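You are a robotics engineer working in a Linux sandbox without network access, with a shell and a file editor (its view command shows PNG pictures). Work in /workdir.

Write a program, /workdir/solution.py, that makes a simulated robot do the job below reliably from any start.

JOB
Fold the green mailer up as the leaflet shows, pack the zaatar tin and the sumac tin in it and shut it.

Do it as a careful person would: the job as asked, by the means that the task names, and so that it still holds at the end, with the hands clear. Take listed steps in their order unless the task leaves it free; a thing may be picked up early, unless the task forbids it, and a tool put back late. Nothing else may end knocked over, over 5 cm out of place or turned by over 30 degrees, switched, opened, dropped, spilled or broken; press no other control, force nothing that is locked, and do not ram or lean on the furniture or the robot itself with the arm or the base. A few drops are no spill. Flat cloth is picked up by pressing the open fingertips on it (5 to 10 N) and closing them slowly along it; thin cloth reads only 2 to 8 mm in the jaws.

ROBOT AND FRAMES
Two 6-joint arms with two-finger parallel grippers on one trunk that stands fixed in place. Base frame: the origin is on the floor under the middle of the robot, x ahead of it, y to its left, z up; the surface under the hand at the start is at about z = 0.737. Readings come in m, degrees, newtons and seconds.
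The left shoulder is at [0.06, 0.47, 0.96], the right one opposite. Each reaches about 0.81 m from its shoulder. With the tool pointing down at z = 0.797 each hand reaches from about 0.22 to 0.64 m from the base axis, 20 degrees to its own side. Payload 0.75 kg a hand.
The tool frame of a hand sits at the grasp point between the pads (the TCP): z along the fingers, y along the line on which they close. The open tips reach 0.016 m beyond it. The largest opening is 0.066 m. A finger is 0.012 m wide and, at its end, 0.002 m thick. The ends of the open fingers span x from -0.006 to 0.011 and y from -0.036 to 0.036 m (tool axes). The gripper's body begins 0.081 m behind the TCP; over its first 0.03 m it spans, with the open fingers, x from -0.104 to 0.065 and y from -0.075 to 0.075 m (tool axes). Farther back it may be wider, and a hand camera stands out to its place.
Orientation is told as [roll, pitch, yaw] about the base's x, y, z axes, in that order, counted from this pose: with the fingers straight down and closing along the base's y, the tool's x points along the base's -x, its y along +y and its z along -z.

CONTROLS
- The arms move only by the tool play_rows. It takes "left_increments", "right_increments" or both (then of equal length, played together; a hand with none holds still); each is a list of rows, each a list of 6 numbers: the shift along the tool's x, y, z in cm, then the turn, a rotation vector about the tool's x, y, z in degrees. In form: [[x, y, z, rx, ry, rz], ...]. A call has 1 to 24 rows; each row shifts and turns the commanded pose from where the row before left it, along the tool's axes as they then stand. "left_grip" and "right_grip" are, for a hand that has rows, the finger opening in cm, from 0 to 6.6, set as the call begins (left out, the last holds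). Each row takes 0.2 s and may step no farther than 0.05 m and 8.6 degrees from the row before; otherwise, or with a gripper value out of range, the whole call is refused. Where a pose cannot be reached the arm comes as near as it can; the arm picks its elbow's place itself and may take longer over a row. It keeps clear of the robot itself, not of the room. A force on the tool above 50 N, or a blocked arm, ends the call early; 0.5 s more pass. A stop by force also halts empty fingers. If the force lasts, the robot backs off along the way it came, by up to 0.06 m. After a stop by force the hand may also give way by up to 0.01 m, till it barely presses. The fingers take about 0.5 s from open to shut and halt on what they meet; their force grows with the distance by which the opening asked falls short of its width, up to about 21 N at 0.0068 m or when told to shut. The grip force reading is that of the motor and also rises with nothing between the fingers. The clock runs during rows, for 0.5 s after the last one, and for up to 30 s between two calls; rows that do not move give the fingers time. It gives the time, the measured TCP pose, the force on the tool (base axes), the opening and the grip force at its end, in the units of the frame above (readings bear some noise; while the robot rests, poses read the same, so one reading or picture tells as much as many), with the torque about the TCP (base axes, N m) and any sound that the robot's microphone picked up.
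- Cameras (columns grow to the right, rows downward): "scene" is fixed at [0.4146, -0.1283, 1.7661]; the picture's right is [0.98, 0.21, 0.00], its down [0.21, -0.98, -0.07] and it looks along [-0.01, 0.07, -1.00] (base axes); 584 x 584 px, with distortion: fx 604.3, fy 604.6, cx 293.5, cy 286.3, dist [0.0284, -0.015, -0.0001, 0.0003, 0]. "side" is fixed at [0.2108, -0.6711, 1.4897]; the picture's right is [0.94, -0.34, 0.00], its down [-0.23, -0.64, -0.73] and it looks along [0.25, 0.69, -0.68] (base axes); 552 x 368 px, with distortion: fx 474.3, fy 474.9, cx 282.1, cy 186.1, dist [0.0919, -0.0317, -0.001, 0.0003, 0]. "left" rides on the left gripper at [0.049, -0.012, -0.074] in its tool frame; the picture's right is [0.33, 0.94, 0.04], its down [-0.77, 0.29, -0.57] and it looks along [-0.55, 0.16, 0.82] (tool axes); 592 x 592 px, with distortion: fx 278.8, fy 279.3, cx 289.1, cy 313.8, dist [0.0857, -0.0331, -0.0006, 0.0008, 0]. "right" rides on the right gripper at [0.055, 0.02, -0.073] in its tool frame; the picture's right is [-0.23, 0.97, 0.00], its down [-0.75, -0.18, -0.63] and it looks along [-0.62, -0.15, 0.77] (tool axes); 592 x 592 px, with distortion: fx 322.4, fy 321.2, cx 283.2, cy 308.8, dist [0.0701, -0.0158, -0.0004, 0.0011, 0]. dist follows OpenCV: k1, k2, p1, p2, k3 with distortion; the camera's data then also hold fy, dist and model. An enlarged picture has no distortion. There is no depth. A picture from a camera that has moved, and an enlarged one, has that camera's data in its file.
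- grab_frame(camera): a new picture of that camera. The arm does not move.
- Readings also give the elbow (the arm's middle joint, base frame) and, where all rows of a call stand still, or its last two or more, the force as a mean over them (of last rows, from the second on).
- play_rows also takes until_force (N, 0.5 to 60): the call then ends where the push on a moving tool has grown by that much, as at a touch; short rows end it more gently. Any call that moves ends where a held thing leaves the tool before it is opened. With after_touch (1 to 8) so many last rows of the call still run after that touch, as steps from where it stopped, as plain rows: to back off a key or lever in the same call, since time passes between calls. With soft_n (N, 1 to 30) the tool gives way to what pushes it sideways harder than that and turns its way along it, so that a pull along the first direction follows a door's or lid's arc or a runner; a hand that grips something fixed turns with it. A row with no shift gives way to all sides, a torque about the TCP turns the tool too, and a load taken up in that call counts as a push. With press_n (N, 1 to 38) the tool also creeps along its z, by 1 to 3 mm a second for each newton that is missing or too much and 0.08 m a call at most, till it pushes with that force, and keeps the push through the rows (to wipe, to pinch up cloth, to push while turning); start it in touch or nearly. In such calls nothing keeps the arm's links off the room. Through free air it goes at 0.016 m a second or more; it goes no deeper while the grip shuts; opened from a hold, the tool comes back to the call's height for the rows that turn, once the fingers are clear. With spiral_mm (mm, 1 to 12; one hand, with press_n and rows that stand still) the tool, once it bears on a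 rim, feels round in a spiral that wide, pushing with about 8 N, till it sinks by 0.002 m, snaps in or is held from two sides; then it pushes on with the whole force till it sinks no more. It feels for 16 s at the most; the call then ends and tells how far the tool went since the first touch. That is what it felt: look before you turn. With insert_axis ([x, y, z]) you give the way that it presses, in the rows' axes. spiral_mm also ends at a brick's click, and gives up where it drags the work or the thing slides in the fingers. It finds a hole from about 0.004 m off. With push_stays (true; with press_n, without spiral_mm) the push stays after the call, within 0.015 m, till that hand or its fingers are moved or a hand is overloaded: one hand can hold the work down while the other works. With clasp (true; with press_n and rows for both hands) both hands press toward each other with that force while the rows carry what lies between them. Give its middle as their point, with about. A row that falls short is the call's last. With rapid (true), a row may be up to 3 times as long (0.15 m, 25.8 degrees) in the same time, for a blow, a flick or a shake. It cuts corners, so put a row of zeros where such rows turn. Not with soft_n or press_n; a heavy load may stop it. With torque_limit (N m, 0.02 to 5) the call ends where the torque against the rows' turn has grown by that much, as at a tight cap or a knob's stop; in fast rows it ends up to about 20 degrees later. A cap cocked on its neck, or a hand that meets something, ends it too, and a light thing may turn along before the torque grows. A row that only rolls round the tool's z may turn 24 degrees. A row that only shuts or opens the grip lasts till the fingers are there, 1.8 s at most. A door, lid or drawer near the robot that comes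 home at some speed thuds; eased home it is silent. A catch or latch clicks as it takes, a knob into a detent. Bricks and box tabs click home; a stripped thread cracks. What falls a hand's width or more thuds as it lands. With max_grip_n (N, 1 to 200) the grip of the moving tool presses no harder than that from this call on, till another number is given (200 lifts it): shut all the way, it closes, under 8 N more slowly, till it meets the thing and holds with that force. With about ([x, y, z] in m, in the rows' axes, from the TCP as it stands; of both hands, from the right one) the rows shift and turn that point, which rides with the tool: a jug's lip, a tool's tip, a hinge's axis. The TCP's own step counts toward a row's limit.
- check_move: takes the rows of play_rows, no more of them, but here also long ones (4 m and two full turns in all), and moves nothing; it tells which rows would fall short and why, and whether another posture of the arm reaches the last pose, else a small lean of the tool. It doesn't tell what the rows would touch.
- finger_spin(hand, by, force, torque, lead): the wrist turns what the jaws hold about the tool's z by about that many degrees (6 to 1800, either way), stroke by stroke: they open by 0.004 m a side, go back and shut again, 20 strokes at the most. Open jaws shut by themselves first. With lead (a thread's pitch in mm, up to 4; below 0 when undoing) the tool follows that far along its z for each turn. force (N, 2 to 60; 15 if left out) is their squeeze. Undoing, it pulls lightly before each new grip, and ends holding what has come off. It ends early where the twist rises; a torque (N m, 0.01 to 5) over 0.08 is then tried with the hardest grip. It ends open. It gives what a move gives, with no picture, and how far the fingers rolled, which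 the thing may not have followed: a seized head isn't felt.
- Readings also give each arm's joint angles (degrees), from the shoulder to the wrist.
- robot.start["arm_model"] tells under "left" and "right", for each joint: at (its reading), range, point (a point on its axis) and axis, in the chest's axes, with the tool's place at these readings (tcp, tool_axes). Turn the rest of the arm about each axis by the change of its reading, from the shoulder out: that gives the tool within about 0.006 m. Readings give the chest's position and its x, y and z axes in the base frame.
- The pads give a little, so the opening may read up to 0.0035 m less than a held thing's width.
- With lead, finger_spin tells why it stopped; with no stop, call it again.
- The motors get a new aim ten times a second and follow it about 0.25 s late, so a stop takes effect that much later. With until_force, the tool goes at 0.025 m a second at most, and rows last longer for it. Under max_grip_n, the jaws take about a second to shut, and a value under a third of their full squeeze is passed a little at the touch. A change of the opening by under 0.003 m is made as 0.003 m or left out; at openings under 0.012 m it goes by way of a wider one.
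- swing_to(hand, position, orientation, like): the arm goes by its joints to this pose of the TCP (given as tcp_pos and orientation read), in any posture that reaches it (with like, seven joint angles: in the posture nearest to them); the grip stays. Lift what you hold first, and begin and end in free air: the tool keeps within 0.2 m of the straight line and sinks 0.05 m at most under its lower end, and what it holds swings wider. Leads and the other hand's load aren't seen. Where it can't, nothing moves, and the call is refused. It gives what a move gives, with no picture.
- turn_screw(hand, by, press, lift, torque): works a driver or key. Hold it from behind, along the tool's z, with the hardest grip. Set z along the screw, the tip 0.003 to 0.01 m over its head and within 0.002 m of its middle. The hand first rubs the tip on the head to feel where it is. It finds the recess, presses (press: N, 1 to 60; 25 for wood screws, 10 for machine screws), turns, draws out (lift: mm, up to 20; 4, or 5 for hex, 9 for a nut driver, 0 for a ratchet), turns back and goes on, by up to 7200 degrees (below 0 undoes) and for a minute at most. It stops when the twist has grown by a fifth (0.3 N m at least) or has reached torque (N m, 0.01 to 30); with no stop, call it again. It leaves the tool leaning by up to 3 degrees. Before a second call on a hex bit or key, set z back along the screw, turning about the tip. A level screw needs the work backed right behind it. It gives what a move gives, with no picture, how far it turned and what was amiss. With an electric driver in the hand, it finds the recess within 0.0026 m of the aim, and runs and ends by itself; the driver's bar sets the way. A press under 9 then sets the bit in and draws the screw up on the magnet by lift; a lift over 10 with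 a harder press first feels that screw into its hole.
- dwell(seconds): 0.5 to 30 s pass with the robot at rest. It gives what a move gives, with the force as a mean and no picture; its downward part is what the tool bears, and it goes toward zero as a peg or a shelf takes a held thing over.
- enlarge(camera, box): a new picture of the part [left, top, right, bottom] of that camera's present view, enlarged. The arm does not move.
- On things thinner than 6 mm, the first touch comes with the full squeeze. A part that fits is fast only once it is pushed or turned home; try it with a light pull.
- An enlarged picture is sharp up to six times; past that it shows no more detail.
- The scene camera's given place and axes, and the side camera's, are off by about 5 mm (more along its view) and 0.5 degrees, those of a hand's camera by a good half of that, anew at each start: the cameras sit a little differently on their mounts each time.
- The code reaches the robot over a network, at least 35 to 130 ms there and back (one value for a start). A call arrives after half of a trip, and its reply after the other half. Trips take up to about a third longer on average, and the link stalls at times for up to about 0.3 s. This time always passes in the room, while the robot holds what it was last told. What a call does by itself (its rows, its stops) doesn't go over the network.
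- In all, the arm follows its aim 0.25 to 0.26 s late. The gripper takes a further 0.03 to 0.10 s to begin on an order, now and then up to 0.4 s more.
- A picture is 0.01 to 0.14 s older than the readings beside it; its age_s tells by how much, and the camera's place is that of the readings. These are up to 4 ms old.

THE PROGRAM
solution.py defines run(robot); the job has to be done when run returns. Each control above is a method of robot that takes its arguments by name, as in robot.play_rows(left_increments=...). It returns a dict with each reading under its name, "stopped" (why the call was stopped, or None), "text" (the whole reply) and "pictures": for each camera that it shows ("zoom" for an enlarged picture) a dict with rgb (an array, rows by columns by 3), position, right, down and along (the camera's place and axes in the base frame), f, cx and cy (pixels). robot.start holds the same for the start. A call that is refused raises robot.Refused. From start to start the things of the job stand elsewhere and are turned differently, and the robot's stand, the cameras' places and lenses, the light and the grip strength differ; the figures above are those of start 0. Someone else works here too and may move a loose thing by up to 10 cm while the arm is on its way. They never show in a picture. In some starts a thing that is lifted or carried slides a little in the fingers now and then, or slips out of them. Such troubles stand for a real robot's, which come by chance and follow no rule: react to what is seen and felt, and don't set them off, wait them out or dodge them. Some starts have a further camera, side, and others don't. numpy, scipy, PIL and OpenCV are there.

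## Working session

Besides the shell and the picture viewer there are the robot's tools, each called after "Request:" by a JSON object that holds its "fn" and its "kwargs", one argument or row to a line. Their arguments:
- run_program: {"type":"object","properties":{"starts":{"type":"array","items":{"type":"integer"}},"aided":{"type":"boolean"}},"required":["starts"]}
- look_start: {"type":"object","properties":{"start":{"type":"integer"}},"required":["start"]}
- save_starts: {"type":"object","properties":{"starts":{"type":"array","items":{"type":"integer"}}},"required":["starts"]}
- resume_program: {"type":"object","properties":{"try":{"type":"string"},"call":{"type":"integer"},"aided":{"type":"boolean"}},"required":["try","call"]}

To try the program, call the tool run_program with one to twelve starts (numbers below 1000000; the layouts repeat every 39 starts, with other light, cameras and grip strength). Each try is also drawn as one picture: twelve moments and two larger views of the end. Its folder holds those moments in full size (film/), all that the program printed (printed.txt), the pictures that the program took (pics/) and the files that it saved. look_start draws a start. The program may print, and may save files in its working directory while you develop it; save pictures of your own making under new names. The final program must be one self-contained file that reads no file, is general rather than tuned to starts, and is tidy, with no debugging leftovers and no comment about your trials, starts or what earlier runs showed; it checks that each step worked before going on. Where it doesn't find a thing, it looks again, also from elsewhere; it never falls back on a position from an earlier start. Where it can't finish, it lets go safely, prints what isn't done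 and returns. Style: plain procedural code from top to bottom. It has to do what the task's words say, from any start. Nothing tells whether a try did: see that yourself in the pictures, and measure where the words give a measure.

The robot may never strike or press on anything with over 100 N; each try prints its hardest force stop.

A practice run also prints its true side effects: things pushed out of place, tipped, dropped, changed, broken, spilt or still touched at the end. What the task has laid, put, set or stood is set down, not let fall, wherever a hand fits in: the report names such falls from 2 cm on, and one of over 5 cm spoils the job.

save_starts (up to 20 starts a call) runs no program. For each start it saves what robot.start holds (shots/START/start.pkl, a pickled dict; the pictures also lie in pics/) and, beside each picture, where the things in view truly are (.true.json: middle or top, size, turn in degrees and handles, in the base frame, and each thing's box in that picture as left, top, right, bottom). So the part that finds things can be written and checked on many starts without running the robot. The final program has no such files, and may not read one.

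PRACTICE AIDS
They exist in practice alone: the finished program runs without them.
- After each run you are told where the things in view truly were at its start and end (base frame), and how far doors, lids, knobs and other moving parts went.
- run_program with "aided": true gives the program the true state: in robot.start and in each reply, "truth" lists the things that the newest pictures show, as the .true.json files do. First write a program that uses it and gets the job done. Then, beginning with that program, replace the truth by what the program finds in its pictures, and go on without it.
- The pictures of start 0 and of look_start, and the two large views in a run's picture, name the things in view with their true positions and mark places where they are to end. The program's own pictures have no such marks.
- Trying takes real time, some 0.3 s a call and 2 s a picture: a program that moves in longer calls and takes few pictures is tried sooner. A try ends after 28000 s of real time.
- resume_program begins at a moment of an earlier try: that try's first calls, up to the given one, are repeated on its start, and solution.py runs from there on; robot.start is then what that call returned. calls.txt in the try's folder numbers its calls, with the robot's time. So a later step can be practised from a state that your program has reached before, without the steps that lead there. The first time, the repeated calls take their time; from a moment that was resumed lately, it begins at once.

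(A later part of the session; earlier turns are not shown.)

```bash
cd /workdir && cat src/c_eye.py
```

```text
# ---------------------------------------------------------------- seeing

def stated_pose(picture):
    U, _, V = np.linalg.svd(np.c_[picture["right"], picture["down"], picture["along"]])
    return pose(np.array(picture["position"]) * 1000, U @ V)


def project(picture, points, camera=None):
    """Pixels of points in the base frame."""
    camera = picture["pose"] if camera is None else camera
    seen = (np.asarray(points) - camera[:3, 3]) @ camera[:3, :3]
    return seen[..., :2] / np.maximum(seen[..., 2:], 1) * picture["f"] + (picture["cx"], picture["cy"])


def prepared(picture, camera):
    """The picture with its camera's pose, smoothed and freed of distortion."""
    f, cx, cy = picture["f"], picture["cx"], picture["cy"]
    lens, ideal = (np.array([[f, 0, cx], [0, fy, cy], [0, 0, 1]]) for fy in (picture.get("fy", f), f))
    maps = cv2.initUndistortRectifyMap(lens, np.array(picture.get("dist", [0.0] * 5)), None, ideal,
                                       picture["rgb"].shape[1::-1], cv2.CV_32F)
    smooth = cv2.GaussianBlur(picture["rgb"].astype(np.float32), (0, 0), 0.7)
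    return dict(picture, pose=camera, smooth=cv2.remap(smooth, *maps, cv2.INTER_LINEAR, borderValue=[np.nan] * 3))


def camera_pose(stance, trueing=None):
    """Where a hand's camera was, by the joints' offsets and the camera's seat as given or as known by now."""
    side, readings, bracket = stance
    offsets, mount = (S["offsets"][side], S["mount"][side]) if trueing is None else trueing
    return forward(side, readings + offsets) @ bracket @ twist(mount)


def hand_picture(side):
    picture = S["robot"].grab_frame(camera=HAND[side])["pictures"][HAND[side]]
    stance = side, inverse(side, read_pose(side)), np.linalg.inv(read_pose(side)) @ stated_pose(picture)
    picture = prepared(dict(picture, side=side, stance=stance), camera_pose(stance))
    picture["card"], picture["free"] = card_evidence(picture)
    return picture


def room_picture(name="scene", around=None):
    """A picture of a fixed camera, enlarged to the points around (base frame) if these are given."""
    if around is None:
        picture = S["cameras"][name] = S["robot"].grab_frame(camera=name)["pictures"][name]
    else:
        whole = S["cameras"][name]
        pixels = np.clip(project(whole, around, stated_pose(whole)), 0, whole["rgb"].shape[1::-1])
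        box = [int(v) for v in (*pixels.min(0), *pixels.max(0))]
        picture = S["robot"].enlarge(camera=name, box=box)["pictures"]["zoom"]
    return prepared(picture, S["mount"].get(name, pose()) @ stated_pose(picture))


def colours(picture, pixels):
    """The colours at these pixels; NaN outside the picture."""
    where = [pixels[..., 1], pixels[..., 0]]
    return np.stack([map_coordinates(picture["smooth"][..., i], where, order=1, cval=np.nan) for i in range(3)], -1)


def greenness(rgb):
    return (rgb[..., 1] - rgb[..., 0]) / (rgb[..., 1] + rgb[..., 0] + 20)


def top_view(picture, height, xs, ys):
    """The picture laid on a level plane: rows follow xs, columns ys (base frame)."""
    x, y = np.meshgrid(xs, ys, indexing="ij")
    return colours(picture, project(picture, np.stack([x, y, np.full(x.shape, height)], -1)))


def corners(name, angles):
    outline = np.array(PANELS[name][3])
    return apply(panel(name, angles), np.c_[outline, np.zeros(len(outline))])


def rim_points(name, spacing=4):
    """Points along a panel's edges and the edges' directions there, in the panel's frame."""
    outline = np.array([(x, y, 0) for x, y in PANELS[name][3]])
    points, directions = [], []
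    for a, b in zip(outline, np.roll(outline, -1, 0)):
        count = int(np.linalg.norm(b - a) / spacing)
        points += [a + (b - a) * (i + 0.5) / count for i in range(count)]
        directions += [(b - a) / np.linalg.norm(b - a)] * count
    return np.array(points), np.array(directions)


def match_outline(picture, camera, box, angles, radius):
    """Seeks the mailer's outline within radius pixels of where the model has it.

    Gives the model's points (mailer's frame), the pixels found for them and the outline's normals there.
    """
    mask = np.zeros(picture["rgb"].shape[:2], np.uint8)
    points, normals = [], []
    for name in PANELS:
        rim, directions = rim_points(name)
        T = panel(name, angles)
        faces = [apply(T, rim + (0, 0, z)) for z in (-CARD / 2, CARD / 2)]
        low, high = (project(picture, apply(box, face), camera) for face in faces)
        middle, ahead, inward = (project(picture, apply(box @ T, rim + d), camera)
                                 for d in (0, directions, np.cross((0, 0, 1), directions)))
        normal = (ahead - middle)[:, ::-1] * (1, -1)
        normal *= (np.sign(((middle - inward) * normal).sum(1)) / (np.linalg.norm(normal, axis=1) + 1e-9))[:, None]
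        points.append(np.where(((high - low) * normal).sum(1)[:, None] > 0, faces[1], faces[0]))
        normals.append(normal)
        cv2.fillPoly(mask, [np.clip(middle, -3000, 3000).round().astype(np.int32)], 1)
    points, normals = np.vstack(points), np.vstack(normals)
    pixels = project(picture, apply(box, points), camera)
    free = sum(map_coordinates(mask, (pixels + normals * d).T[::-1], order=0, cval=1) for d in (2, 5, 9)) == 0
    points, normals, pixels = points[free], normals[free], pixels[free]

    steps = np.arange(-radius - 5, radius + 5.1, 0.5)
    rgb = colours(picture, pixels[:, None] + normals[:, None] * steps[:, None])
    red, green = rgb[..., 0], greenness(rgb)
    plausible = (green[:, :-20] > 0.07) & (green[:, 16:-4] < green[:, :-20] - 0.06) & (green[:, 16:-4] < 0.06)
    rise = np.nan_to_num(np.where(plausible, red[:, 12:-8] - red[:, 8:-12], 0))
    near_peak = abs(np.arange(rise.shape[1]) - rise.argmax(1)[:, None]) <= 4
    weight = np.maximum(rise - 0.5 * rise.max(1)[:, None], 0) * near_peak
    found = pixels + normals * (weight @ steps[10:-10] / (weight.sum(1) + 1e-9))[:, None]
    good = rise.max(1) > 6
    return points[good], found[good], normals[good]


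def fit_camera(picture, box, radii):
    """The camera's pose that fits the flat blank, the information matrix of that fit and its good points."""
    camera = picture["pose"]
    for radius in radii:
        points, found, normals = match_outline(picture, camera, box, {}, radius)
        points = apply(box, points)

        def misses(x):
            return np.r_[((project(picture, points, camera @ twist(x)) - found) * normals).sum(1), x * radius / 100]

        fit = least_squares(misses, np.zeros(6), loss="cauchy", f_scale=max(0.5, radius / 5), max_nfev=15)
        camera = camera @ twist(fit.x)
    return camera, fit.jac.T @ fit.jac, (abs(fit.fun) < 1).sum()


def level(x):
    return pose(x[:3], rot("z", x[3]))


def fit_box(pictures, box, angles, radii=(16, 8, 4, 3)):
    """The mailer's place on the table that fits these pictures, and the number of good points."""
    for radius in radii:
        matches = [(picture, *match_outline(picture, picture["pose"], box, angles, radius)) for picture in pictures]

        def misses(x):
            T = box @ level((x[0], x[1], 0, x[2]))
            return np.concatenate([((project(picture, apply(T, points)) - found) * normals).sum(1)
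                                   for picture, points, found, normals in matches] + [x / 5])

        fit = least_squares(misses, np.zeros(3), loss="cauchy", f_scale=max(0.7, radius / 5))
        box = box @ level((fit.x[0], fit.x[1], 0, fit.x[2]))
    return box, (abs(fit.fun) < 1.5).sum()


def seek_blank(picture, height):
    """The best match of the flat blank's shape among the green in a picture, and its score (1 is perfect)."""
    cell, half = 5, 64
    xs, ys = np.arange(-200, 950, cell), np.arange(-900, 700, cell)
    green = np.nan_to_num(np.clip((greenness(top_view(picture, height, xs, ys)) - 0.08) / 0.05, -1, 1))
    best = (-1, None)
    for turn in range(-90, 91, 3):
        shape = np.zeros((2 * half + 1,) * 2, np.float32)
        for name in PANELS:
            outline = (corners(name, {}) @ rot("z", turn).T)[:, 1::-1] / cell + half
            cv2.fillPoly(shape, [outline.round().astype(np.int32)], 1)
        template = 2 * shape - cv2.dilate(shape, np.ones((11, 11)))
        _, score, _, (j, i) = cv2.minMaxLoc(cv2.matchTemplate(green.astype(np.float32), template, cv2.TM_CCORR))
        if score / abs(template).sum() > best[0]:
            best = (score / abs(template).sum(), level((xs[i + half], ys[j + half], height, turn)))
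    return fit_box([picture], best[1], {}, (8, 4, 3))[0], best[0]


def solve_calibration(views):
    """Finds the joints' offsets, the hand cameras' seats and the blank's place from views of the blank."""
    box = S["box"]
    for view in views:
        plain = camera_pose(view["stance"], np.zeros((2, 6)))
        slack = np.array([difference(plain, camera_pose(view["stance"], (d, np.zeros(6)))) for d in np.eye(6) * 0.08])
        view["whiten"] = np.linalg.inv(np.linalg.cholesky(slack.T @ slack + 2 * np.linalg.inv(view["information"])))

    def misses(x):
        placed, own = box @ level(x[24:]), dict(zip(HAND, x[:24].reshape(2, 2, 6)))
        return np.concatenate([view["whiten"] @ difference(placed @ view["seen"], camera_pose(view["stance"], own[view["side"]]))
                               for view in views] + [x / ([1, 1, 1, 2, 2, 3, 3, 3, 3, 0.4, 0.4, 0.4] * 2 + [30] * 4)])

    fit = least_squares(misses, np.zeros(28), loss="soft_l1", f_scale=2)
    for side, own in ((1, fit.x[:12]), (-1, fit.x[12:24])):
        S["offsets"][side], S["mount"][side] = own.reshape(2, 6)
        S["aim"][side] = forward(side, joints(side))
    S["box"] = box @ level(fit.x[24:])
    return np.median(abs(fit.fun))


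def ring_middle(picture, near):
    """The middle of a label's white ring close to near (base frame), or None if there is no such ring."""
    xs, ys = (near[i] + np.arange(-40, 40.1, 0.5) for i in (0, 1))
    pale = np.nan_to_num(np.log(top_view(picture, near[2], xs, ys).min(2) + 30), nan=4.5)
    slope = np.gradient(cv2.GaussianBlur(pale, (0, 0), 1))
    slope = (slope / (np.hypot(*slope) + 0.03)).astype(np.float32)
    spokes, best = np.mgrid[-60:61, -60:61].astype(np.float32) / 2, (0.3, None)
    for radius in np.arange(17, 27, 0.5):
        ring = abs(np.hypot(*spokes) - radius) < 0.5
        fit = sum(cv2.matchTemplate(slope[k], spokes[k] * ring, cv2.TM_CCORR) for k in (0, 1))
        _, peak, _, (j, i) = cv2.minMaxLoc(fit / ring.sum() / radius)
        if peak > best[0]:
            best = (peak, np.array([xs[i + 60], ys[j + 60], near[2]]))
    return best[1]


def seek_tin(picture, name, near, reach):
    """The middle of a tin's top within reach of near (base frame), or None if it does not show."""
    cell = 2
    xs, ys = (near[i] + np.arange(-reach - 44, reach + 45, cell) for i in (0, 1))
    rgb = top_view(picture, near[2], xs, ys)
    tint = -greenness(rgb) if name == "sumac" else np.minimum(greenness(rgb), greenness(rgb[..., ::-1]) - 0.08)
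    tint = np.nan_to_num(tint).astype(np.float32)
    x, y = np.mgrid[-22:23, -22:23] * cell
    out, quarter = np.hypot(x, y), (x > 0) + 2 * (y > 0)

    def means(region):
        return [cv2.filter2D(tint, -1, (region & (quarter == i)) / (region & (quarter == i)).sum()) for i in range(4)]

    score = np.min(means((out > 9) & (out < 22)), 0) - np.sort(means((out > 34) & (out < 44)), 0)[2]
    for _ in range(4):
        _, peak, _, (j, i) = cv2.minMaxLoc(score)
        middle = ring_middle(picture, (xs[i], ys[j], near[2])) if peak > (0.12 if name == "sumac" else 0.04) else None
        if middle is not None:
            return middle
        cv2.circle(score, (j, i), 15, 0, -1)
    return None


def seek_board(picture, covered):
    """The board that lies under these points (base frame): its pose, its length and width, and a score."""
    span = np.arange(-165, 166)
    grid = np.stack(np.meshgrid(span, span[70:-70], 0, indexing="ij"), -1)[:, :, 0]
    best = (None, None, -1)
    for turn in np.arange(-90, 90, 1.5):
        frame = level((*np.mean(covered, 0), turn))
        margins = apply(np.linalg.inv(frame), covered).max(0) + 12
        rgb = colours(picture, project(picture, apply(frame, grid)))
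        rgb = np.where((greenness(rgb) < 0.06)[..., None], np.log(rgb + 20), np.nan)
        sides = []
        for axis, band, sizes in ((0, rgb[:, 65:-65], (185, 240)), (1, rgb[95:-95], (95, 126))):
            change = np.clip(np.nan_to_num(np.gradient(band, axis=axis)), -0.03, 0.03)
            edge = np.linalg.norm(change.mean(1 - axis), axis=1) / 0.052
            at = np.arange(len(edge)) - len(edge) // 2
            size = at - at[:, None]
            allowed = (size > sizes[0]) & (size < sizes[1]) & (at > margins[axis]) & (at[:, None] < -margins[axis])
            _, sharp, _, (j, i) = cv2.minMaxLoc(np.outer(edge, edge) * allowed)
            sides.append(((at[i] + at[j]) / 2, size[i, j], sharp))
        middle, size, sharp = np.transpose(sides)
        if sharp.prod() ** 0.25 > best[2]:
            best = (frame @ pose((*middle, 0)), size, sharp.prod() ** 0.25)
    return best


def hands_mask(picture):
    """Marks where the fingers and the other hand may hide things."""
    mask = np.zeros(picture["rgb"].shape[:2], np.uint8)
    for side in HAND:
        gap = opening(side) / 2
        # Each part tapers from one section (x from, x to, y from, y to, z) to another.
        parts = [((-8, 8, g * (gap - 2), g * (gap + 4), 2), (-28, 26, g * (gap - 2), g * (gap + 24), -66)) for g in HAND]
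        if side != picture["side"]:
            parts += [((-28, 26, -gap - 24, gap + 24, -60), (-38, 34, -78, 78, -88)),
                      ((-38, 34, -78, 78, -84), (-38, 34, -78, 78, -116)),
                      ((-70, 68, -34, 34, -76), (-115, 40, -34, 34, -105)),
                      ((-115, 68, -34, 34, -100), (-115, 40, -34, 34, -155)),
                      ((-40, 40, -40, 40, -110), (-40, 40, -40, 40, -250))]
        for part in parts:
            points = [(x, y, cut[4]) for cut in np.linspace(*part, 12) for x in cut[:2] for y in cut[2:4]]
            points = apply(S["box"] @ here(side), points)
            points = points[apply(np.linalg.inv(picture["pose"]), points)[:, 2] > 8]
            if len(points):
                cv2.fillConvexPoly(mask, cv2.convexHull(project(picture, points).round().astype(np.int32)), 1)
    return mask


def card_evidence(picture):
    """How much of each pixel shows the green face of the card, and where that can be told."""
    green = greenness(picture["smooth"])
    green, free = np.nan_to_num(green), (hands_mask(picture) == 0) & np.isfinite(green)
    card, rest = np.median(np.r_[green[free & (green > 0.11)], 0.2]), np.median(np.r_[green[free & (green < 0.08)], 0])
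    return np.clip(0.5 + (green - 0.5 * card - 0.3 * rest) / (0.6 * card), 0, 1).astype(np.float32), free


def card_model():
    """Points along the cut edges, with their panels and directions, and a raster of each panel."""
    frames, rasters = panels({}), np.zeros((len(PANELS), 256, 256), np.uint8)
    for raster, name in zip(rasters, PANELS):
        cv2.fillPoly(raster, [np.round(np.add(PANELS[name][3], 128)).astype(np.int32)], 1)
    rims = []
    for i, name in enumerate(PANELS):
        for point, direction in zip(*rim_points(name, 2)):
            joined = [other for other in PANELS if name in (other, PANELS[other][0])]
            if all(abs(apply(np.linalg.inv(frames[other]) @ frames[name], point)[0]) > 0.5 for other in joined):
                rims.append((i, (*point, 1), direction))
    return *map(np.array, zip(*rims)), rasters


def drawn(picture, box, angles):
    """The green that the mailer, placed and folded so, would show in a picture: its faces, but not its cut edges."""
    owner, points, directions, rasters = S["model"]
    frames = box @ np.array([*panels(angles).values()][1:])
    covered = np.zeros(picture["rgb"].shape[:2], np.uint8)
    for T, (*_, outline) in zip(frames, PANELS.values()):
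        pixels = project(picture, apply(T, [(x, y, z) for x, y in outline for z in (-1.2, 1.2)]))
        cv2.fillConvexPoly(covered, cv2.convexHull((np.clip(pixels, -3000, 3000) * 16).astype(np.int32)), 1, shift=4)

    points = (frames[owner] @ points[..., None])[:, :3, 0]
    outward = np.cross((frames[owner, :3, :3] @ directions[..., None])[..., 0], frames[owner, :3, 2])
    eye = picture["pose"][:3, 3]
    depth = np.maximum((points - eye) @ picture["pose"][:3, 2], 60)
    area = 2 * CARD * ((eye - points) * outward).sum(1) * picture["f"] ** 2 / depth**3
    points, area = (points + outward * 0.5)[area > 0], area[area > 0]
    local = (np.vstack([eye, points]) - frames[:, None, :3, 3]) @ frames[:, :3, :3]
    part = local[:, :1, 2] / (local[:, :1, 2] - local[:, 1:, 2] + 1e-9)
    hit = np.clip(local[:, :1] + (local[:, 1:] - local[:, :1]) * part[..., None] + 128.5, 0, 255).astype(int)
    hidden = (rasters[np.arange(len(frames))[:, None], hit[..., 1], hit[..., 0]] & (part > 0) & (part < 0.985)).any(0)
    pixels, green = project(picture, points).round().astype(int), covered.astype(np.float32)
    shown = ~hidden & ((pixels >= 0) & (pixels < green.shape[::-1])).all(1)
    np.subtract.at(green, (pixels[shown, 1], pixels[shown, 0]), area[shown])
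    return green


def fit_mailer(pictures, loose):
    """The mailer's place and creases that fit the pictures, and the misfit; the loose creases may stand anywhere."""
    names = list(PANELS)[1:]
    known = np.array([S["angles"].get(name, 0) for name in names])
    # The unknowns: the creases' changes, the mailer's shift and turn, and a small shift of each camera.
    slack = [0.1 if name in S["locked"] else 25 if name in loose and name[0] != "top" else 2 for name in names]
    slack = np.r_[slack, 4, 4, 2, [0.7] * 2 * len(pictures)]
    unit = dict(zip(names, np.eye(len(slack))))
    beyond = {"lid": "tuck", ("outer", 1): ("inner", 1), ("outer", -1): ("inner", -1)}  # creases that are sought together

    def state(x):
        return S["box"] @ level(np.insert(x[len(names):], 2, 0)), dict(zip(names, known + x[:len(names)]))

    def misses(x, blur=2):
        (box, angles), parts = state(x), [x / slack]
        for picture, slip in zip(pictures, x[len(names) + 3:].reshape(-1, 2)):
            miss = (drawn(picture, shifted(box, *picture["pose"][:3, :2] @ slip), angles) - picture["card"]) * picture["free"]
            for _ in range(blur):
                miss = cv2.pyrDown(miss) * 2
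            parts.append(miss.ravel() / 2)
        return np.concatenate(parts)

    def best(candidates, blur=2):
        return min(candidates, key=lambda x: (misses(x, blur) ** 2).sum())

    def refined(x, blur):
        slopes = np.array([misses(x + d, blur) - misses(x - d, blur) for d in np.eye(len(x))]) / 2
        step = np.linalg.solve(slopes @ slopes.T, slopes @ misses(x, blur))
        return best([x - part * step for part in (0, 0.5, 1, 2, 4)], blur)

    x = np.zeros(len(slack))
    strides = np.eye(len(x))[len(names):len(names) + 3] * [[1], [1], [0.4]]
    for stride in (32,) * 5 + (16,) * 3:
        x = best([x, *(x + stride * strides), *(x - stride * strides)], 4)
    for blurs in ((3, 3), (3, 2, 2, 2)):
        for name in loose:
            turns, bends = np.arange(0, 112, 3), [0]
            if name in beyond:
                turns, bends = turns[:32:2], [unit[beyond[name]] * a for a in range(-60, 61, 12)]
            x = best([x] + [x + unit[name] * (a - state(x)[1][name]) + bend for a in turns for bend in bends])
        for blur in blurs:
            x = refined(x, blur)
    for picture in pictures:  # other green things, like the leaflet's drawings, are no misfit
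        picture["free"] &= cv2.dilate(drawn(picture, *state(x)), np.ones((61, 61))) > 0
    return *state(x), (misses(x) ** 2).sum() / len(pictures)
```

```bash
cd /workdir && cat src/d_job.py src/e_fold.py
```

```text
# ---------------------------------------------------------------- getting ready

def park(*sides):
    move({side: np.linalg.inv(S["box"]) @ mirrored(tool((330, 380, 960), 0, 0, -30), side) for side in sides}, 45)
    for side in sides:
        pin(side)


def from_shoulder(side, point, least=8, spin=None, height=110):
    """A pose with the tips at point (mailer's frame) that leans no more than it must to be reached from that height."""
    x, y, _ = apply(np.linalg.inv(S["box"]), shoulder(side)) - point
    for toward in np.degrees(np.arctan2(y, x)) + side * np.arange(0, 81, 20):
        for lean in sorted(range(-28, 45, 4), key=lambda lean: abs(lean - least)):
            T = tool(point, lean, toward, toward + 180 if spin is None else spin)
            if all(in_reach(side, S["box"] @ shifted(near, out * cos(toward), out * sin(toward), z))
                   for near, z in ((T, -25), (T, 100), (back_off(T, height), 0)) for out in (-15, 15)):
                return T
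    raise Failed(f"the {HAND[side]} arm does not reach")


def look_down(point, height, spin=None):
    """A picture of the left hand's camera with the tips that high over a point (base frame)."""
    point = apply(np.linalg.inv(S["box"]), point)
    move({1: back_off(from_shoulder(1, point + (0, 0, 30), 0, spin, height - 30), height - 30)}, 45, {1: 66}, rest=2)
    return hand_picture(1)


def in_mailer(point):
    return bool(S["locked"]) and (abs(apply(np.linalg.inv(S["box"]), point)[:2]) < (59, 90)).all()


def tin_top(x, y):
    """The top of a tin that stands at this place: on the board, in the mailer or on the table."""
    point = np.array([x, y, S["table"] + TIN])
    if "board" not in S or (abs(apply(np.linalg.inv(S["board"]), point)[:2]) < S["board size"] / 2).all():
        return point + (0, 0, BOARD)
    return point + (0, 0, CARD * in_mailer(point))


def find_tin(name):
    """Looks for a tin where it was last seen, then in the whole room, then from other places; ends close over it."""
    for place in (S["tins"].get(name), "scene", (380, 170), (330, 320), (500, 250), (280, 60)):
        if isinstance(place, str):
            park(1)
            found = seek_tin(room_picture(place), name, tin_top(380, 150), 300)
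        elif place is not None:
            found = seek_tin(look_down(tin_top(*place[:2]), 160), name, tin_top(*place[:2]), 180)
        if place is not None and found is not None:
            if not in_mailer(found):
                found = seek_tin(look_down(found, 70), name, tin_top(*found[:2]), 130)
            if found is not None:
                S["tins"][name] = found
                return found
    raise Failed(f"the {name} tin is not to be seen")


def find_board(places):
    """Notes the board's pose and size. Each of the places where it may lie is a pair of points along it."""
    for height, turn in ((170, 0), (210, 30), (210, -30)):
        for ends in places:
            along = np.degrees(np.arctan2(*(ends[1] - ends[0])[1::-1]))
            picture = look_down(np.mean(ends, 0), height, (along + 50) % 180 - 140 + turn)
            tins = [seek_tin(picture, name, top, 40) for name, top in S["tins"].items()]
            if any(top is None for top in tins):
                continue
            board, size, score = seek_board(picture, [(*end[:2], S["table"] + BOARD) for end in tins or ends])
            log('board',board[:2,3],round(heading(board)),size,round(score,2))  # DEV
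            if score > 0.5:
                S.setdefault("first sight", (picture["stance"], np.linalg.inv(picture["pose"]) @ board))
                # The close looks at the tins tell better where things lie than a look from this high.
                error = np.mean(tins, 0) - np.mean(ends, 0) if tins else np.zeros(3)
                S["board"], S["board size"] = pose(-error) @ board, size
                return
    raise Failed("the board is not to be seen")


def board_home():
    """Where the board lay at first."""
    stance, seen = S["first sight"]
    return camera_pose(stance) @ seen


def right_edge(board):
    return board[1, 3] - abs(board[1, :2]) @ S["board size"] / 2


def press_and_slide(paths, newtons):
    """The fingertips come down at the beginning of these paths and draw along what lies there."""
    move({side: shifted(path[0], z=110) for side, path in paths.items()}, 45, dict.fromkeys(paths, 0), rest=0)
    move({side: shifted(path[0], z=25) for side, path in paths.items()}, rest=0)
    found = touch_down({side: shifted(path[0], z=4) for side, path in paths.items()}, min(22, 2 * newtons))
    slide({side: [pose((found[side] - path[0])[:3, 3]) @ T for T in path] for side, path in paths.items()}, newtons)
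    show('slid', paths)  # DEV
    lift_off(paths, 110)


def feel_table(x, y):
    """Feels for the table at this place and notes its height. Tells whether it is there."""
    T = from_shoulder(1, np.array([x, y, S["table"]]))
    move({1: [shifted(T, z=110), shifted(T, z=28)]}, 35, {1: 0})
    heights = []
    for z in range(24, -28, -2):
        move({1: shifted(T, z=z)}, rest=0)
        heights.append(here(1)[2, 3])
        there = len(heights) > 2 and heights[-3] - heights[-1] < 1.3
        if there:
            S["table"] = heights[-1]
            break
    log('table',np.round(heights[-4:],1),there)  # DEV
    lift_off([1], 110)
    return there


def slide_board(way, ahead=(0, 0, 0)):
    """Slides the board by a free spot that far ahead of its middle, and off its left end, which may jut over the table's edge."""
    board, half, tins = S["board"], S["board size"] / 2, list(S["tins"].values())
    middle = np.mean([board[:3, 3]] * 2 + tins, 0)
    spots = np.mgrid[-120:121:4, -60:61:4, :1].reshape(3, -1).T
    margin, spots = (half - abs(spots[:, :2])).min(1), apply(board, spots)
    room = np.min([margin] + [np.linalg.norm((spots - top)[:, :2], axis=1) - 40 for top in tins], 0)
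    x, y = (spots - middle - ahead).T[:2]
    near_trunk = np.maximum(280 - spots[:, 0] - min(way[0], 0), 0)
    spot = spots[np.argmax(np.minimum(room, 18) - np.hypot(x, y / 2) / 15 - np.maximum(y, 0) / 3 - near_trunk / 5)]
    spin = np.degrees(np.arctan2(*(spot + way / 2 - shoulder(1))[1::-1]))
    press_and_slide({1: [from_shoulder(1, spot + way * part, 8, spin) for part in np.linspace(0, 1, 6)]}, 20)


def clear_board(limit):
    """Slides the board, with the tins on it, to the left till it lies beyond y = limit or as far as the table goes.

    Gives the y up to which the table is then free.
    """
    S["box"] = pose()
    for slides in range(4):
        tins = np.array([find_tin(name) for name in TINS])
        find_board([tins])
        middle = (S["board"][:3, 3] + tins.mean(0)) / 2
        way = np.array([np.clip(middle[0], 330, 430) - middle[0], limit + 10 - right_edge(S["board"]), 0])
        while not slides and way[1] > 100 and not feel_table(*(middle + way + (0, 50, 0))[:2]):
            limit, way[1] = limit - 25, way[1] - 25
        if way[1] < 12 and way[0] < 40:
            return limit
        slide_board(np.maximum(way, (-np.inf, 0, 0)))
    raise Failed("the board does not slide aside")


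def find_blank():
    park(*HAND)
    for name in ("scene", "side", "scene"):
        if name in S["robot"].start["pictures"]:
            box, score = seek_blank(room_picture(name), S["table"] + CARD / 2)
            log('blank',box[:2,3],round(heading(box)),round(score,2))  # DEV
            if score > 0.5:
                return box
    raise Failed("the mailer is not to be seen")


def drag_blank(goal):
    """The hands press on flat parts of the blank and slide it to goal (base frame), or one of them toward it."""
    way = difference(S["box"], goal)

    def path(side, spots, way):
        for x, y in spots:
            points = [apply(twist(way * part), (x, y * side, CARD / 2)) for part in np.linspace(0, 1, 6)]
            placed = apply(S["box"], points)
            if placed[:, 0].min() > 285 and np.linalg.norm((placed - shoulder(side))[:, :2], axis=1).max() < 660:
                return [from_shoulder(side, point) for point in points]
        return None

    paths = {side: path(side, ((0, 150), (30, 180), (85, 110), (175, 80)), way) for side in HAND}
    if not all(paths.values()):
        side, way = (1 if S["box"][1, 3] > 0 else -1), way * (0.7, 0.7, 0, 0, 0, 0)
        paths = {side: path(side, ((85, 0), (170, 0)), way)}
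    if not all(paths.values()):
        raise Failed("the blank is out of reach")
    press_and_slide(paths, 12)
    S["box"] = S["box"] @ twist(way)


def close_to(goal, shift, turn):
    way = difference(S["box"], goal)
    return np.linalg.norm(way[:2]) < shift and abs(way[5]) < turn


def make_room():
    """Brings the blank to where both hands reach all of it."""
    free = clear_board(min(-35, find_blank()[1, 3] + 245) + 238)
    goal = level((308, free - 238, S["table"] + CARD / 2, 0))
    for _ in range(5):
        S["box"] = find_blank()
        if close_to(goal, 14, 4):
            return
        drag_blank(goal)
    raise Failed("the blank does not slide to its place")


def calibrate():
    """Each hand looks at the flat blank in many postures; from that the arms and cameras are trued."""
    views = []
    for side in HAND:
        for lean, toward, spin in ((15, 120, -58), (35, 90, -100), (25, 90, -155), (5, 120, -188), (20, 180, -130),
                                   (20, -90, -90), (20, -90, 0), (5, 120, 72), (35, 90, 90), (40, 90, 0)):
            T = tool((35, 115 if toward < 0 else 50, 0), lean, toward, spin) @ pose((20, 0, -170))
            move({side: mirrored(T, side)}, 45, grip={side: 66}, rest=2)
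            picture = hand_picture(side)
            camera, information, count = fit_camera(picture, S["box"], (45, 30, 20, 12, 6, 3, 3))
            S.setdefault('dbg',[]).append((picture,S['moving'][side].copy(),count,side,camera))  # DEV
            if count > 50:
                views.append(dict(side=side, stance=picture["stance"], seen=np.linalg.inv(S["box"]) @ camera, information=information))
                views[-1]['moving']=S['moving'][side].copy()  # DEV
        park(side)
    check(all(sum(view["side"] == side for view in views) > 6 for side in HAND), "the blank is not seen well")
    misfit = solve_calibration(views)
    log('cal',round(misfit,2),len(views),min(d[2] for d in S['dbg']),S['offsets'],S['mount']);S['views']=views;S.pop('dbg')  # DEV
    check(misfit < 2, "the views of the blank do not agree")
    S["table"] = S["box"][2, 3] - CARD / 2


# ---------------------------------------------------------------- folding

def as_left(side, angles=None):
    """The creases' angles, with those of this side standing for the left ones."""
    angles = S["angles"] if angles is None else angles
    return {name if isinstance(name, str) else (name[0], name[1] * side): angle for name, angle in angles.items()}


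VIEWS = [tool((-25, 140, 150), 5, -60, -60), tool((-50, 175, 135), 30, 130, -35)]
LID_VIEWS = [tool((-30, 190, 90), 45, 90, 0), tool((-30, 175, 110), 30, 130, 0)]


def look(side, expected=None, views=VIEWS[:1]):
    """This hand looks where the mailer lies and how its creases stand. Gives them as as_left does.

    expected holds the creases that were just worked on, with the angles at which they should have come to rest.
    """
    expected, before = as_left(side, expected or {}), S["box"]
    S["angles"].update(expected)
    for places in (views, VIEWS[::-1], VIEWS):
        pictures = []
        for place in places:
            work(side, place, 40, 66, rest=2)
            pin(side)
            pictures.append(hand_picture(side))
        keep(pictures,list(expected));bef=S['box'],dict(S['angles'])  # DEV
        box, angles, misfit = fit_mailer(pictures, list(expected))
        settled, S["box"] = close_to(box, 25, 10) and misfit < 3500, box
        S["angles"],angles0=angles,S["angles"];looked(bef,expected,misfit);S["angles"]=angles0  # DEV
        if settled:
            S["angles"] = {name: max(angle, 0) if S["angles"].get(name) or angle > 12 else 0 for name, angle in angles.items()}
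            check(S["force"][-side][2] > -10 or close_to(before, 25, 10), "the mailer has been moved")
            return as_left(side)
    raise Failed("the mailer does not look as it should")


def against(hinge, angle, inward, onward, turn=0):
    """A force on a panel's edge: toward its hinge and on along its arc."""
    return hinge[:3, :3] @ (rot("y", -angle) @ (-inward, -inward * np.tan(np.radians(turn)), onward))


def about(hinge, angle):
    return hinge @ pose(axes=rot("y", -angle)) @ np.linalg.inv(hinge)


def prise_up(side, name, push, onward, edge, bow, slant, gap, flip, turn, rises):
    """Lifts a panel that lies flat: a pad pushes on its edge and takes it up by friction.

    edge is the place on the edge, from the panel's crease; bow holds the angles that the creases are bent to.
    """
    angles = {**as_left(side), **dict.fromkeys(bow, 0)}
    hinge, (reach, along) = crease(name, angles), edge

    def at(part, out):
        point = apply(panel(name, {**angles, **{n: a * part for n, a in bow.items()}}), (reach + out, along, height))
        return pad(pose(point, hinge[:3, :3]), 0, (0, 0, 0), np.interp(part, (0, 1), rises), slant, gap, flip, turn)

    def bear(inward, down):
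        work(side, at(0, 0), 3, force=against(hinge, 0, inward, -down, turn))
        return (mirrored(here(side), side) - at(0, 0))[:3, 3] @ hinge[:3, 0]

    def follow(parts, inward, onward):
        work(side, [at(part, 0) for part in parts], 10, rest=0,
             force=[against(hinge, part * sum(bow.values()), inward, onward * min(1, 3 * part), turn) for part in parts])

    height = 6 * abs(sin(slant)) - CARD / 2
    work(side, [shifted(at(0, 9), z=80), shifted(at(0, 9), z=9)], 35, gap)
    height += np.clip(touch_down({side: mirrored(at(0, 9), side)}, 4)[side][2, 3] - at(0, 9)[2, 3], -3, 3)
    for inward, down in ((5, 2), (7, 1), (9, 1), (11, 0)):
        if bear(inward, down) < 3.5:
            break
    bear(2, 7)  # seats the tip on the table, so that it takes the whole thickness of the edge
    reach += np.clip(bear(6, 5), -4, 3)
    show(('in', inward, round(reach-edge[0]), round(height)))  # DEV
    follow(np.linspace(0, 1, 15)[1:], push, onward)
    show('top', [side])  # DEV
    follow(np.linspace(1, 0.45, 5)[1:], 2, 0)
    work(side, [at(0.45, 12), shifted(at(0.45, 12), z=70)], 15, rest=0)


def push_over(side, name, edge, slant, gap, flip, turn, rises, goal, depth, newtons):
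    """Sets a pad behind the raised edge of a panel and folds it to goal. Gives the way back."""
    hinge, (reach, along), start = crease(name, as_left(side)), edge, as_left(side)[name]
    depth = min(depth, reach * sin(start) - 3)

    def at(angle):
        share = np.clip((angle - rises[1] + 15) / 30, 0, 1)
        behind = pad(hinge, angle, (reach - depth * share, along, -CARD / 2), np.clip(angle, *rises), slant, gap, flip, turn)
        return back_off(behind, -depth * (1 - share))

    clear = pose(hinge[:3, 0] * 9)
    work(side, [shifted(clear @ at(start), z=80), shifted(clear @ back_off(at(start), depth), z=10)], 35, gap, rest=0)
    work(side, [clear @ back_off(at(start), depth), clear @ at(start)], 8)
    work(side, at(start), 4, force=-hinge[:3, 0] * min(newtons, 4), rest=0)
    folding = np.linspace(start, goal, 16)
    work(side, [at(a) for a in folding], 15,
         force=[against(hinge, a, np.interp(np.clip(a, *rises) - a, (15, 55), (0, 5)), newtons, turn) for a in folding])
    show('over', [side])  # DEV
    rest = max(0.55 * goal - 10, start + 5)
    return [at(a) for a in np.linspace(goal, rest, 8)] + [clear @ back_off(at(rest), 60)]


def pinching(name, angle, place, slant, flip, angles):
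    """The pose in which a hand holds a panel by its faces."""
    return pad(crease(name, angles), angle, (*place, 0), angle, slant, 0, flip)


def pinch(side, T):
    work(side, T, 8)
    work(side, T, grip=0, rest=4)
    check(0.8 < opening(side) < 7, "the fingers missed the card")


def lift_by_ear(side, slant, flip):
    ear = ("front ear", 1)
    push_over(side, ear, (55, 22), slant, 28, flip, 0, (62, 62), 60, 18, 2)
    held = pinching(ear, 62, (20, 28), slant, flip, as_left(side))
    pinch(side, held)
    hinge = crease("front", {})
    rising = range(3, 46, 3)
    work(side, [about(hinge, a) @ held for a in rising], force=[against(hinge, a, 0, 3) for a in rising])
    work(side, [about(hinge, a) @ held for a in (42, 36, 30, 26)])
    work(side, about(hinge, 26) @ held, grip=28, rest=2)
    work(side, back_off(about(hinge, 26) @ held, 70), 12, rest=0)


def sweep_ear(side, wall, goal, posture):
    """The shut fingers take an ear of a standing wall round to goal and let it spring back."""
    name, angles = (wall + " ear", 1), as_left(side)
    start, rest = angles.get(name, 0) - 20, 0.55 * goal - 20

    def at(angle):
        gives = np.interp(angle, (start + 15, start + 35, 85, 150), (0, 12, 10, 0)) * (angles[wall] < 80)
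        along = 22 if wall == "front" else -14
        x, y, z = apply(crease(name, {wall: angles[wall] + gives}), rot("y", -angle) @ (43, along, -5))
        behind = np.interp(angle, (-5, 15), (24, 0)) * (wall == "back")
        return level((x, y, max(z, 7), -behind)) @ tool((0, 0, 0), *posture)

    def clear(angle):
        return shifted(at(angle), 18 * (angle <= 0 and wall == "back"), 20 * (angle > 0))

    work(side, [back_off(clear(start), 100), back_off(clear(start), 35)], 35, 0, rest=0)
    work(side, [clear(start)] + [at(a) for a in np.linspace(start, goal, 16)], 12)
    show('swept', [side])  # DEV
    start = max(start, rest - 15)
    work(side, [at(a) for a in np.linspace(goal, rest, 8)] + [clear(rest), back_off(clear(rest), 100)], 20, rest=0)


def hold_front(side, height=25, slant=21):
    """This hand takes the front wall by its faces, stands it upright and presses the mailer down. The other lets go."""
    angles = np.linspace(S["angles"]["front"], 90, 7)
    path = [pad(crease("front", {}), angle, (height, -51, 0), max(angle, 80), -slant, 0) for angle in angles]
    gap = np.interp(angles[0], (45, 85), (62, 24))
    work(side, [shifted(path[0], y=40, z=110), shifted(path[0], -42 * cos(max(angles[0], 80)), 0, 42)], 35, gap, rest=0)
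    pinch(side, path[0])
    work(side, path, force=np.linspace((0, 0, -4), (0, 0, -20), 7))
    S["angles"]["front"] = 90
    if opening(-side) < 7:
        let_go(-side)


def let_go(side):
    move({side: here(side)}, rest=0)
    move({side: aimed(side)}, grip={side: 24}, rest=2)
    move({side: [shifted(aimed(side), z=40), shifted(aimed(side), y=50 * side, z=110)]}, 15, rest=0)


def on_inner_wall(angles, reach, rise, gap, flip=-1):
    """The hand with its outer pad on the outside of the left inner wall."""
    point = apply(panel(("inner", 1), dict(zip(SIDE_WALL, angles))), (reach, 14, -CARD / 2))
    return pad(pose(point, rot("z", 90)), 0, (0, 0, 0), rise, np.interp(angles[0], (0, 60), (5, 13)), gap, flip)


def raise_side(side):
    """Pushes a lifted side wall upright and bends its inner half inward."""
    start = np.array([as_left(side)[name] for name in SIDE_WALL])
    depth = min(14, on_inner_wall(start, 53, 90, 0)[2, 3] - 4)
    flip = -1 if S["locked"] else 1  # the hand's wide side must keep off an upright lid

    def at(angles):
        share = np.clip((sum(angles) - 60) / 30, 0, 1)
        return back_off(on_inner_wall(angles, 53 - depth * share, 73, 40, flip), -depth * (1 - share))

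    before = shifted(at(start), y=8)
    work(side, [shifted(before, z=60), shifted(back_off(before, depth), z=10)], 35, 40, rest=0)
    work(side, [back_off(before, depth), before], 8)
    work(side, at(start), 4, force=(0, -4, 0))
    upright, bent, rest = np.maximum((85, 15, 20), start), (91, 44, 44), (45, 22, 22)
    work(side, [at(a) for a in np.r_[np.linspace(start, upright, 12), np.linspace(upright, bent, 8)]], 8,
         force=np.r_[np.linspace((0, -4, 2), (0, -2, 0), 12), np.linspace((0, -2, 0), (0, -1, -4), 8)])
    zshow('bent', side)  # DEV
    work(side, [at(a) for a in np.linspace(bent, rest, 8)] + [shifted(at(rest), y=10, z=50)], 20, rest=0)


def roll_in(side):
    """One finger takes the inner wall down while the other backs the outer wall; then they squeeze the tabs home.

    Tells whether the two walls have come together.
    """
    def over(y, z):
        return pad(pose((-14, y, z), rot("z", 90)), 0, (0, 0, 0), 78, 13, -48, -1)

    def astride(gap, height):
        return pad(pose((-14, 96.5, height), rot("z", 90)), 0, (0, 0, 0), 90, 13, gap, -1)

    def rocking(height, angle):
        return [astride(13, height) @ pose(axes=rot("y", a)) for a in (0, angle, -angle, 0)]

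    low = np.interp(sum(as_left(side)[name] for name in SIDE_WALL[1:]), (100, 112), (60, 56))
    work(side, [over(120, 135), over(110, 100)], 35, 44, rest=0)
    work(side, [over(106, 74), over(98, low + 1), over(78, low - 2), over(54, 53)], 7,
         force=np.linspace((0, 0, -1), (0, -3, -2), 4), rest=0)
    zshow('level', side)  # DEV
    for gap, height in ((40, 42), (40, 26), (32, 14), (24, 10), (16, 11)):
        work(side, astride(gap, height), 4, gap, force=(0, 0, -5), rest=0)
        zshow((gap, round(opening(side))), side)  # DEV
        check(here(side)[2, 3] < height + 10, "the inner wall does not go down")
    for gap, newtons in ((7, 27), (4, 32), (6, 35)):
        work(side, astride(13, 14), 3, gap, force=(0, 0, -3), rest=3)
        zshow(('shut', opening(side)), side)  # DEV
        for _ in range(3):
            if opening(side) > 11:
                work(side, astride(16, 9), 4, opening(side) + 4, force=(0, 0, -5), rest=2)
                work(side, rocking(13, 5), 3, gap, force=(0, 0, -3))
                zshow(('again', opening(side)), side)  # DEV
        for share, angle in ((0.6, 0), (1, 0), (1, 6)):
            if S["clicks"] < 2 and opening(side) < 13:
                work(side, rocking(here(side)[2, 3] - 1, angle), 3, force=(0, 0, -newtons * share), rest=0)
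                zshow((round(newtons*share), angle, opening(side),round(here(side)[2,3])), side)  # DEV
        together = opening(side) < 11
        work(side, astride(13, 8), force=(0, 0, -3), rest=0)
        if S["clicks"] > 1 or gap == 6:
            break
        work(side, astride(13, 8), grip=opening(side) + 4, force=(0, 0, -3), rest=2)
        work(side, astride(13, 16), 4, rest=0)
    work(side, astride(13, 8), grip=24, rest=2)
    work(side, astride(13, 75), 15, rest=0)
    zshow('up', side)  # DEV
    work(side, astride(18, 72), 10, 0, rest=2)
    work(side, [astride(18, 59)] * 2, 5, force=[(0, 0, -4), (0, 0, -22)], rest=2)
    zshow('pressed', side)  # DEV
    lift_off([side], 60)
    return together or S["clicks"] > 1


def on_ears(wall, ear, gap=26):
    """The hand with a finger across each left ear, where the back wall and its ear stand at these angles."""
    name = ("back ear", 1)
    contact = pose(apply(panel(name, {"back": wall, name: ear}), (39, -46.3, 0)), rot("y", max(wall, 86) - 92))
    return contact @ tool((0, 0, 0), 66, 90, -90) @ pose((-11.5, -6 - gap / 2, 19))


def hold_ears(side):
    """Lays a finger across each ear of this side and presses them down, which raises both walls.

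    The back wall is left leaning a little, or the side wall would not pass the wing.
    """
    now, upright = (S["angles"]["back"], S["angles"]["back ear", side]), (86, 100)
    start = on_ears(*now)
    work(side, [shifted(start, -10, 70, 60), shifted(start, -4, 40, 16), shifted(start, 0, 0, 10)], 30, 26, rest=0)
    work(side, start, 3, force=(0, 0, -5), rest=0)
    show('on', [side])  # DEV
    work(side, [on_ears(*both) for both in np.linspace(now, upright, 10)], force=(-2, -2, -10))
    show('drawn', [side])  # DEV
    work(side, on_ears(*upright), force=(0, -5, -22))
    show('pressed', [side])  # DEV


def draw_upright(side):
    """The fingers on the ears close a little and so draw the back wall upright, whose ear would else stand too high."""
    lean = min(89 - S["angles"]["back"], 10)
    if lean > 2:
        gap = 26 - max(0.85 * lean, 3.1)
        work(side, on_ears(86 + lean, 100, gap), 3, gap, force=(0, -5, -22), rest=2)
        S["angles"]["back"] += lean
        show(('upright', round(lean), opening(side)), [side])  # DEV


def iron_top(side):
    """The shut fingers, held nearly level, lay the side wall's top over the ears and press its crease in."""
    def at(y, z):
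        return tool((-10, y, z), 70, 90, -90) @ pose((-6, 0, 0))

    work(side, [at(175, 140), at(170, 64)], 35, 0, rest=0)
    work(side, [at(120, 68), at(95, 72), at(76, 68)], 10, force=(0, -3, 0), rest=0)
    zshow('laid', side)  # DEV
    if not S["locked"]:
        draw_upright(-side)
    for y, z, newtons in ((73, 61, 12), (70, 59, 24), (68, 57, 32), (68, 56, 39)):
        if newtons < 35 or here(side)[2, 3] > 54.5:
            work(side, at(y, z), 3, force=(0, -6, -newtons))
            zshow((newtons, round(here(side)[2, 3], 1)), side)  # DEV
    work(side, [at(72, 70), at(110, 100), at(150, 130)], 20, rest=0)
```

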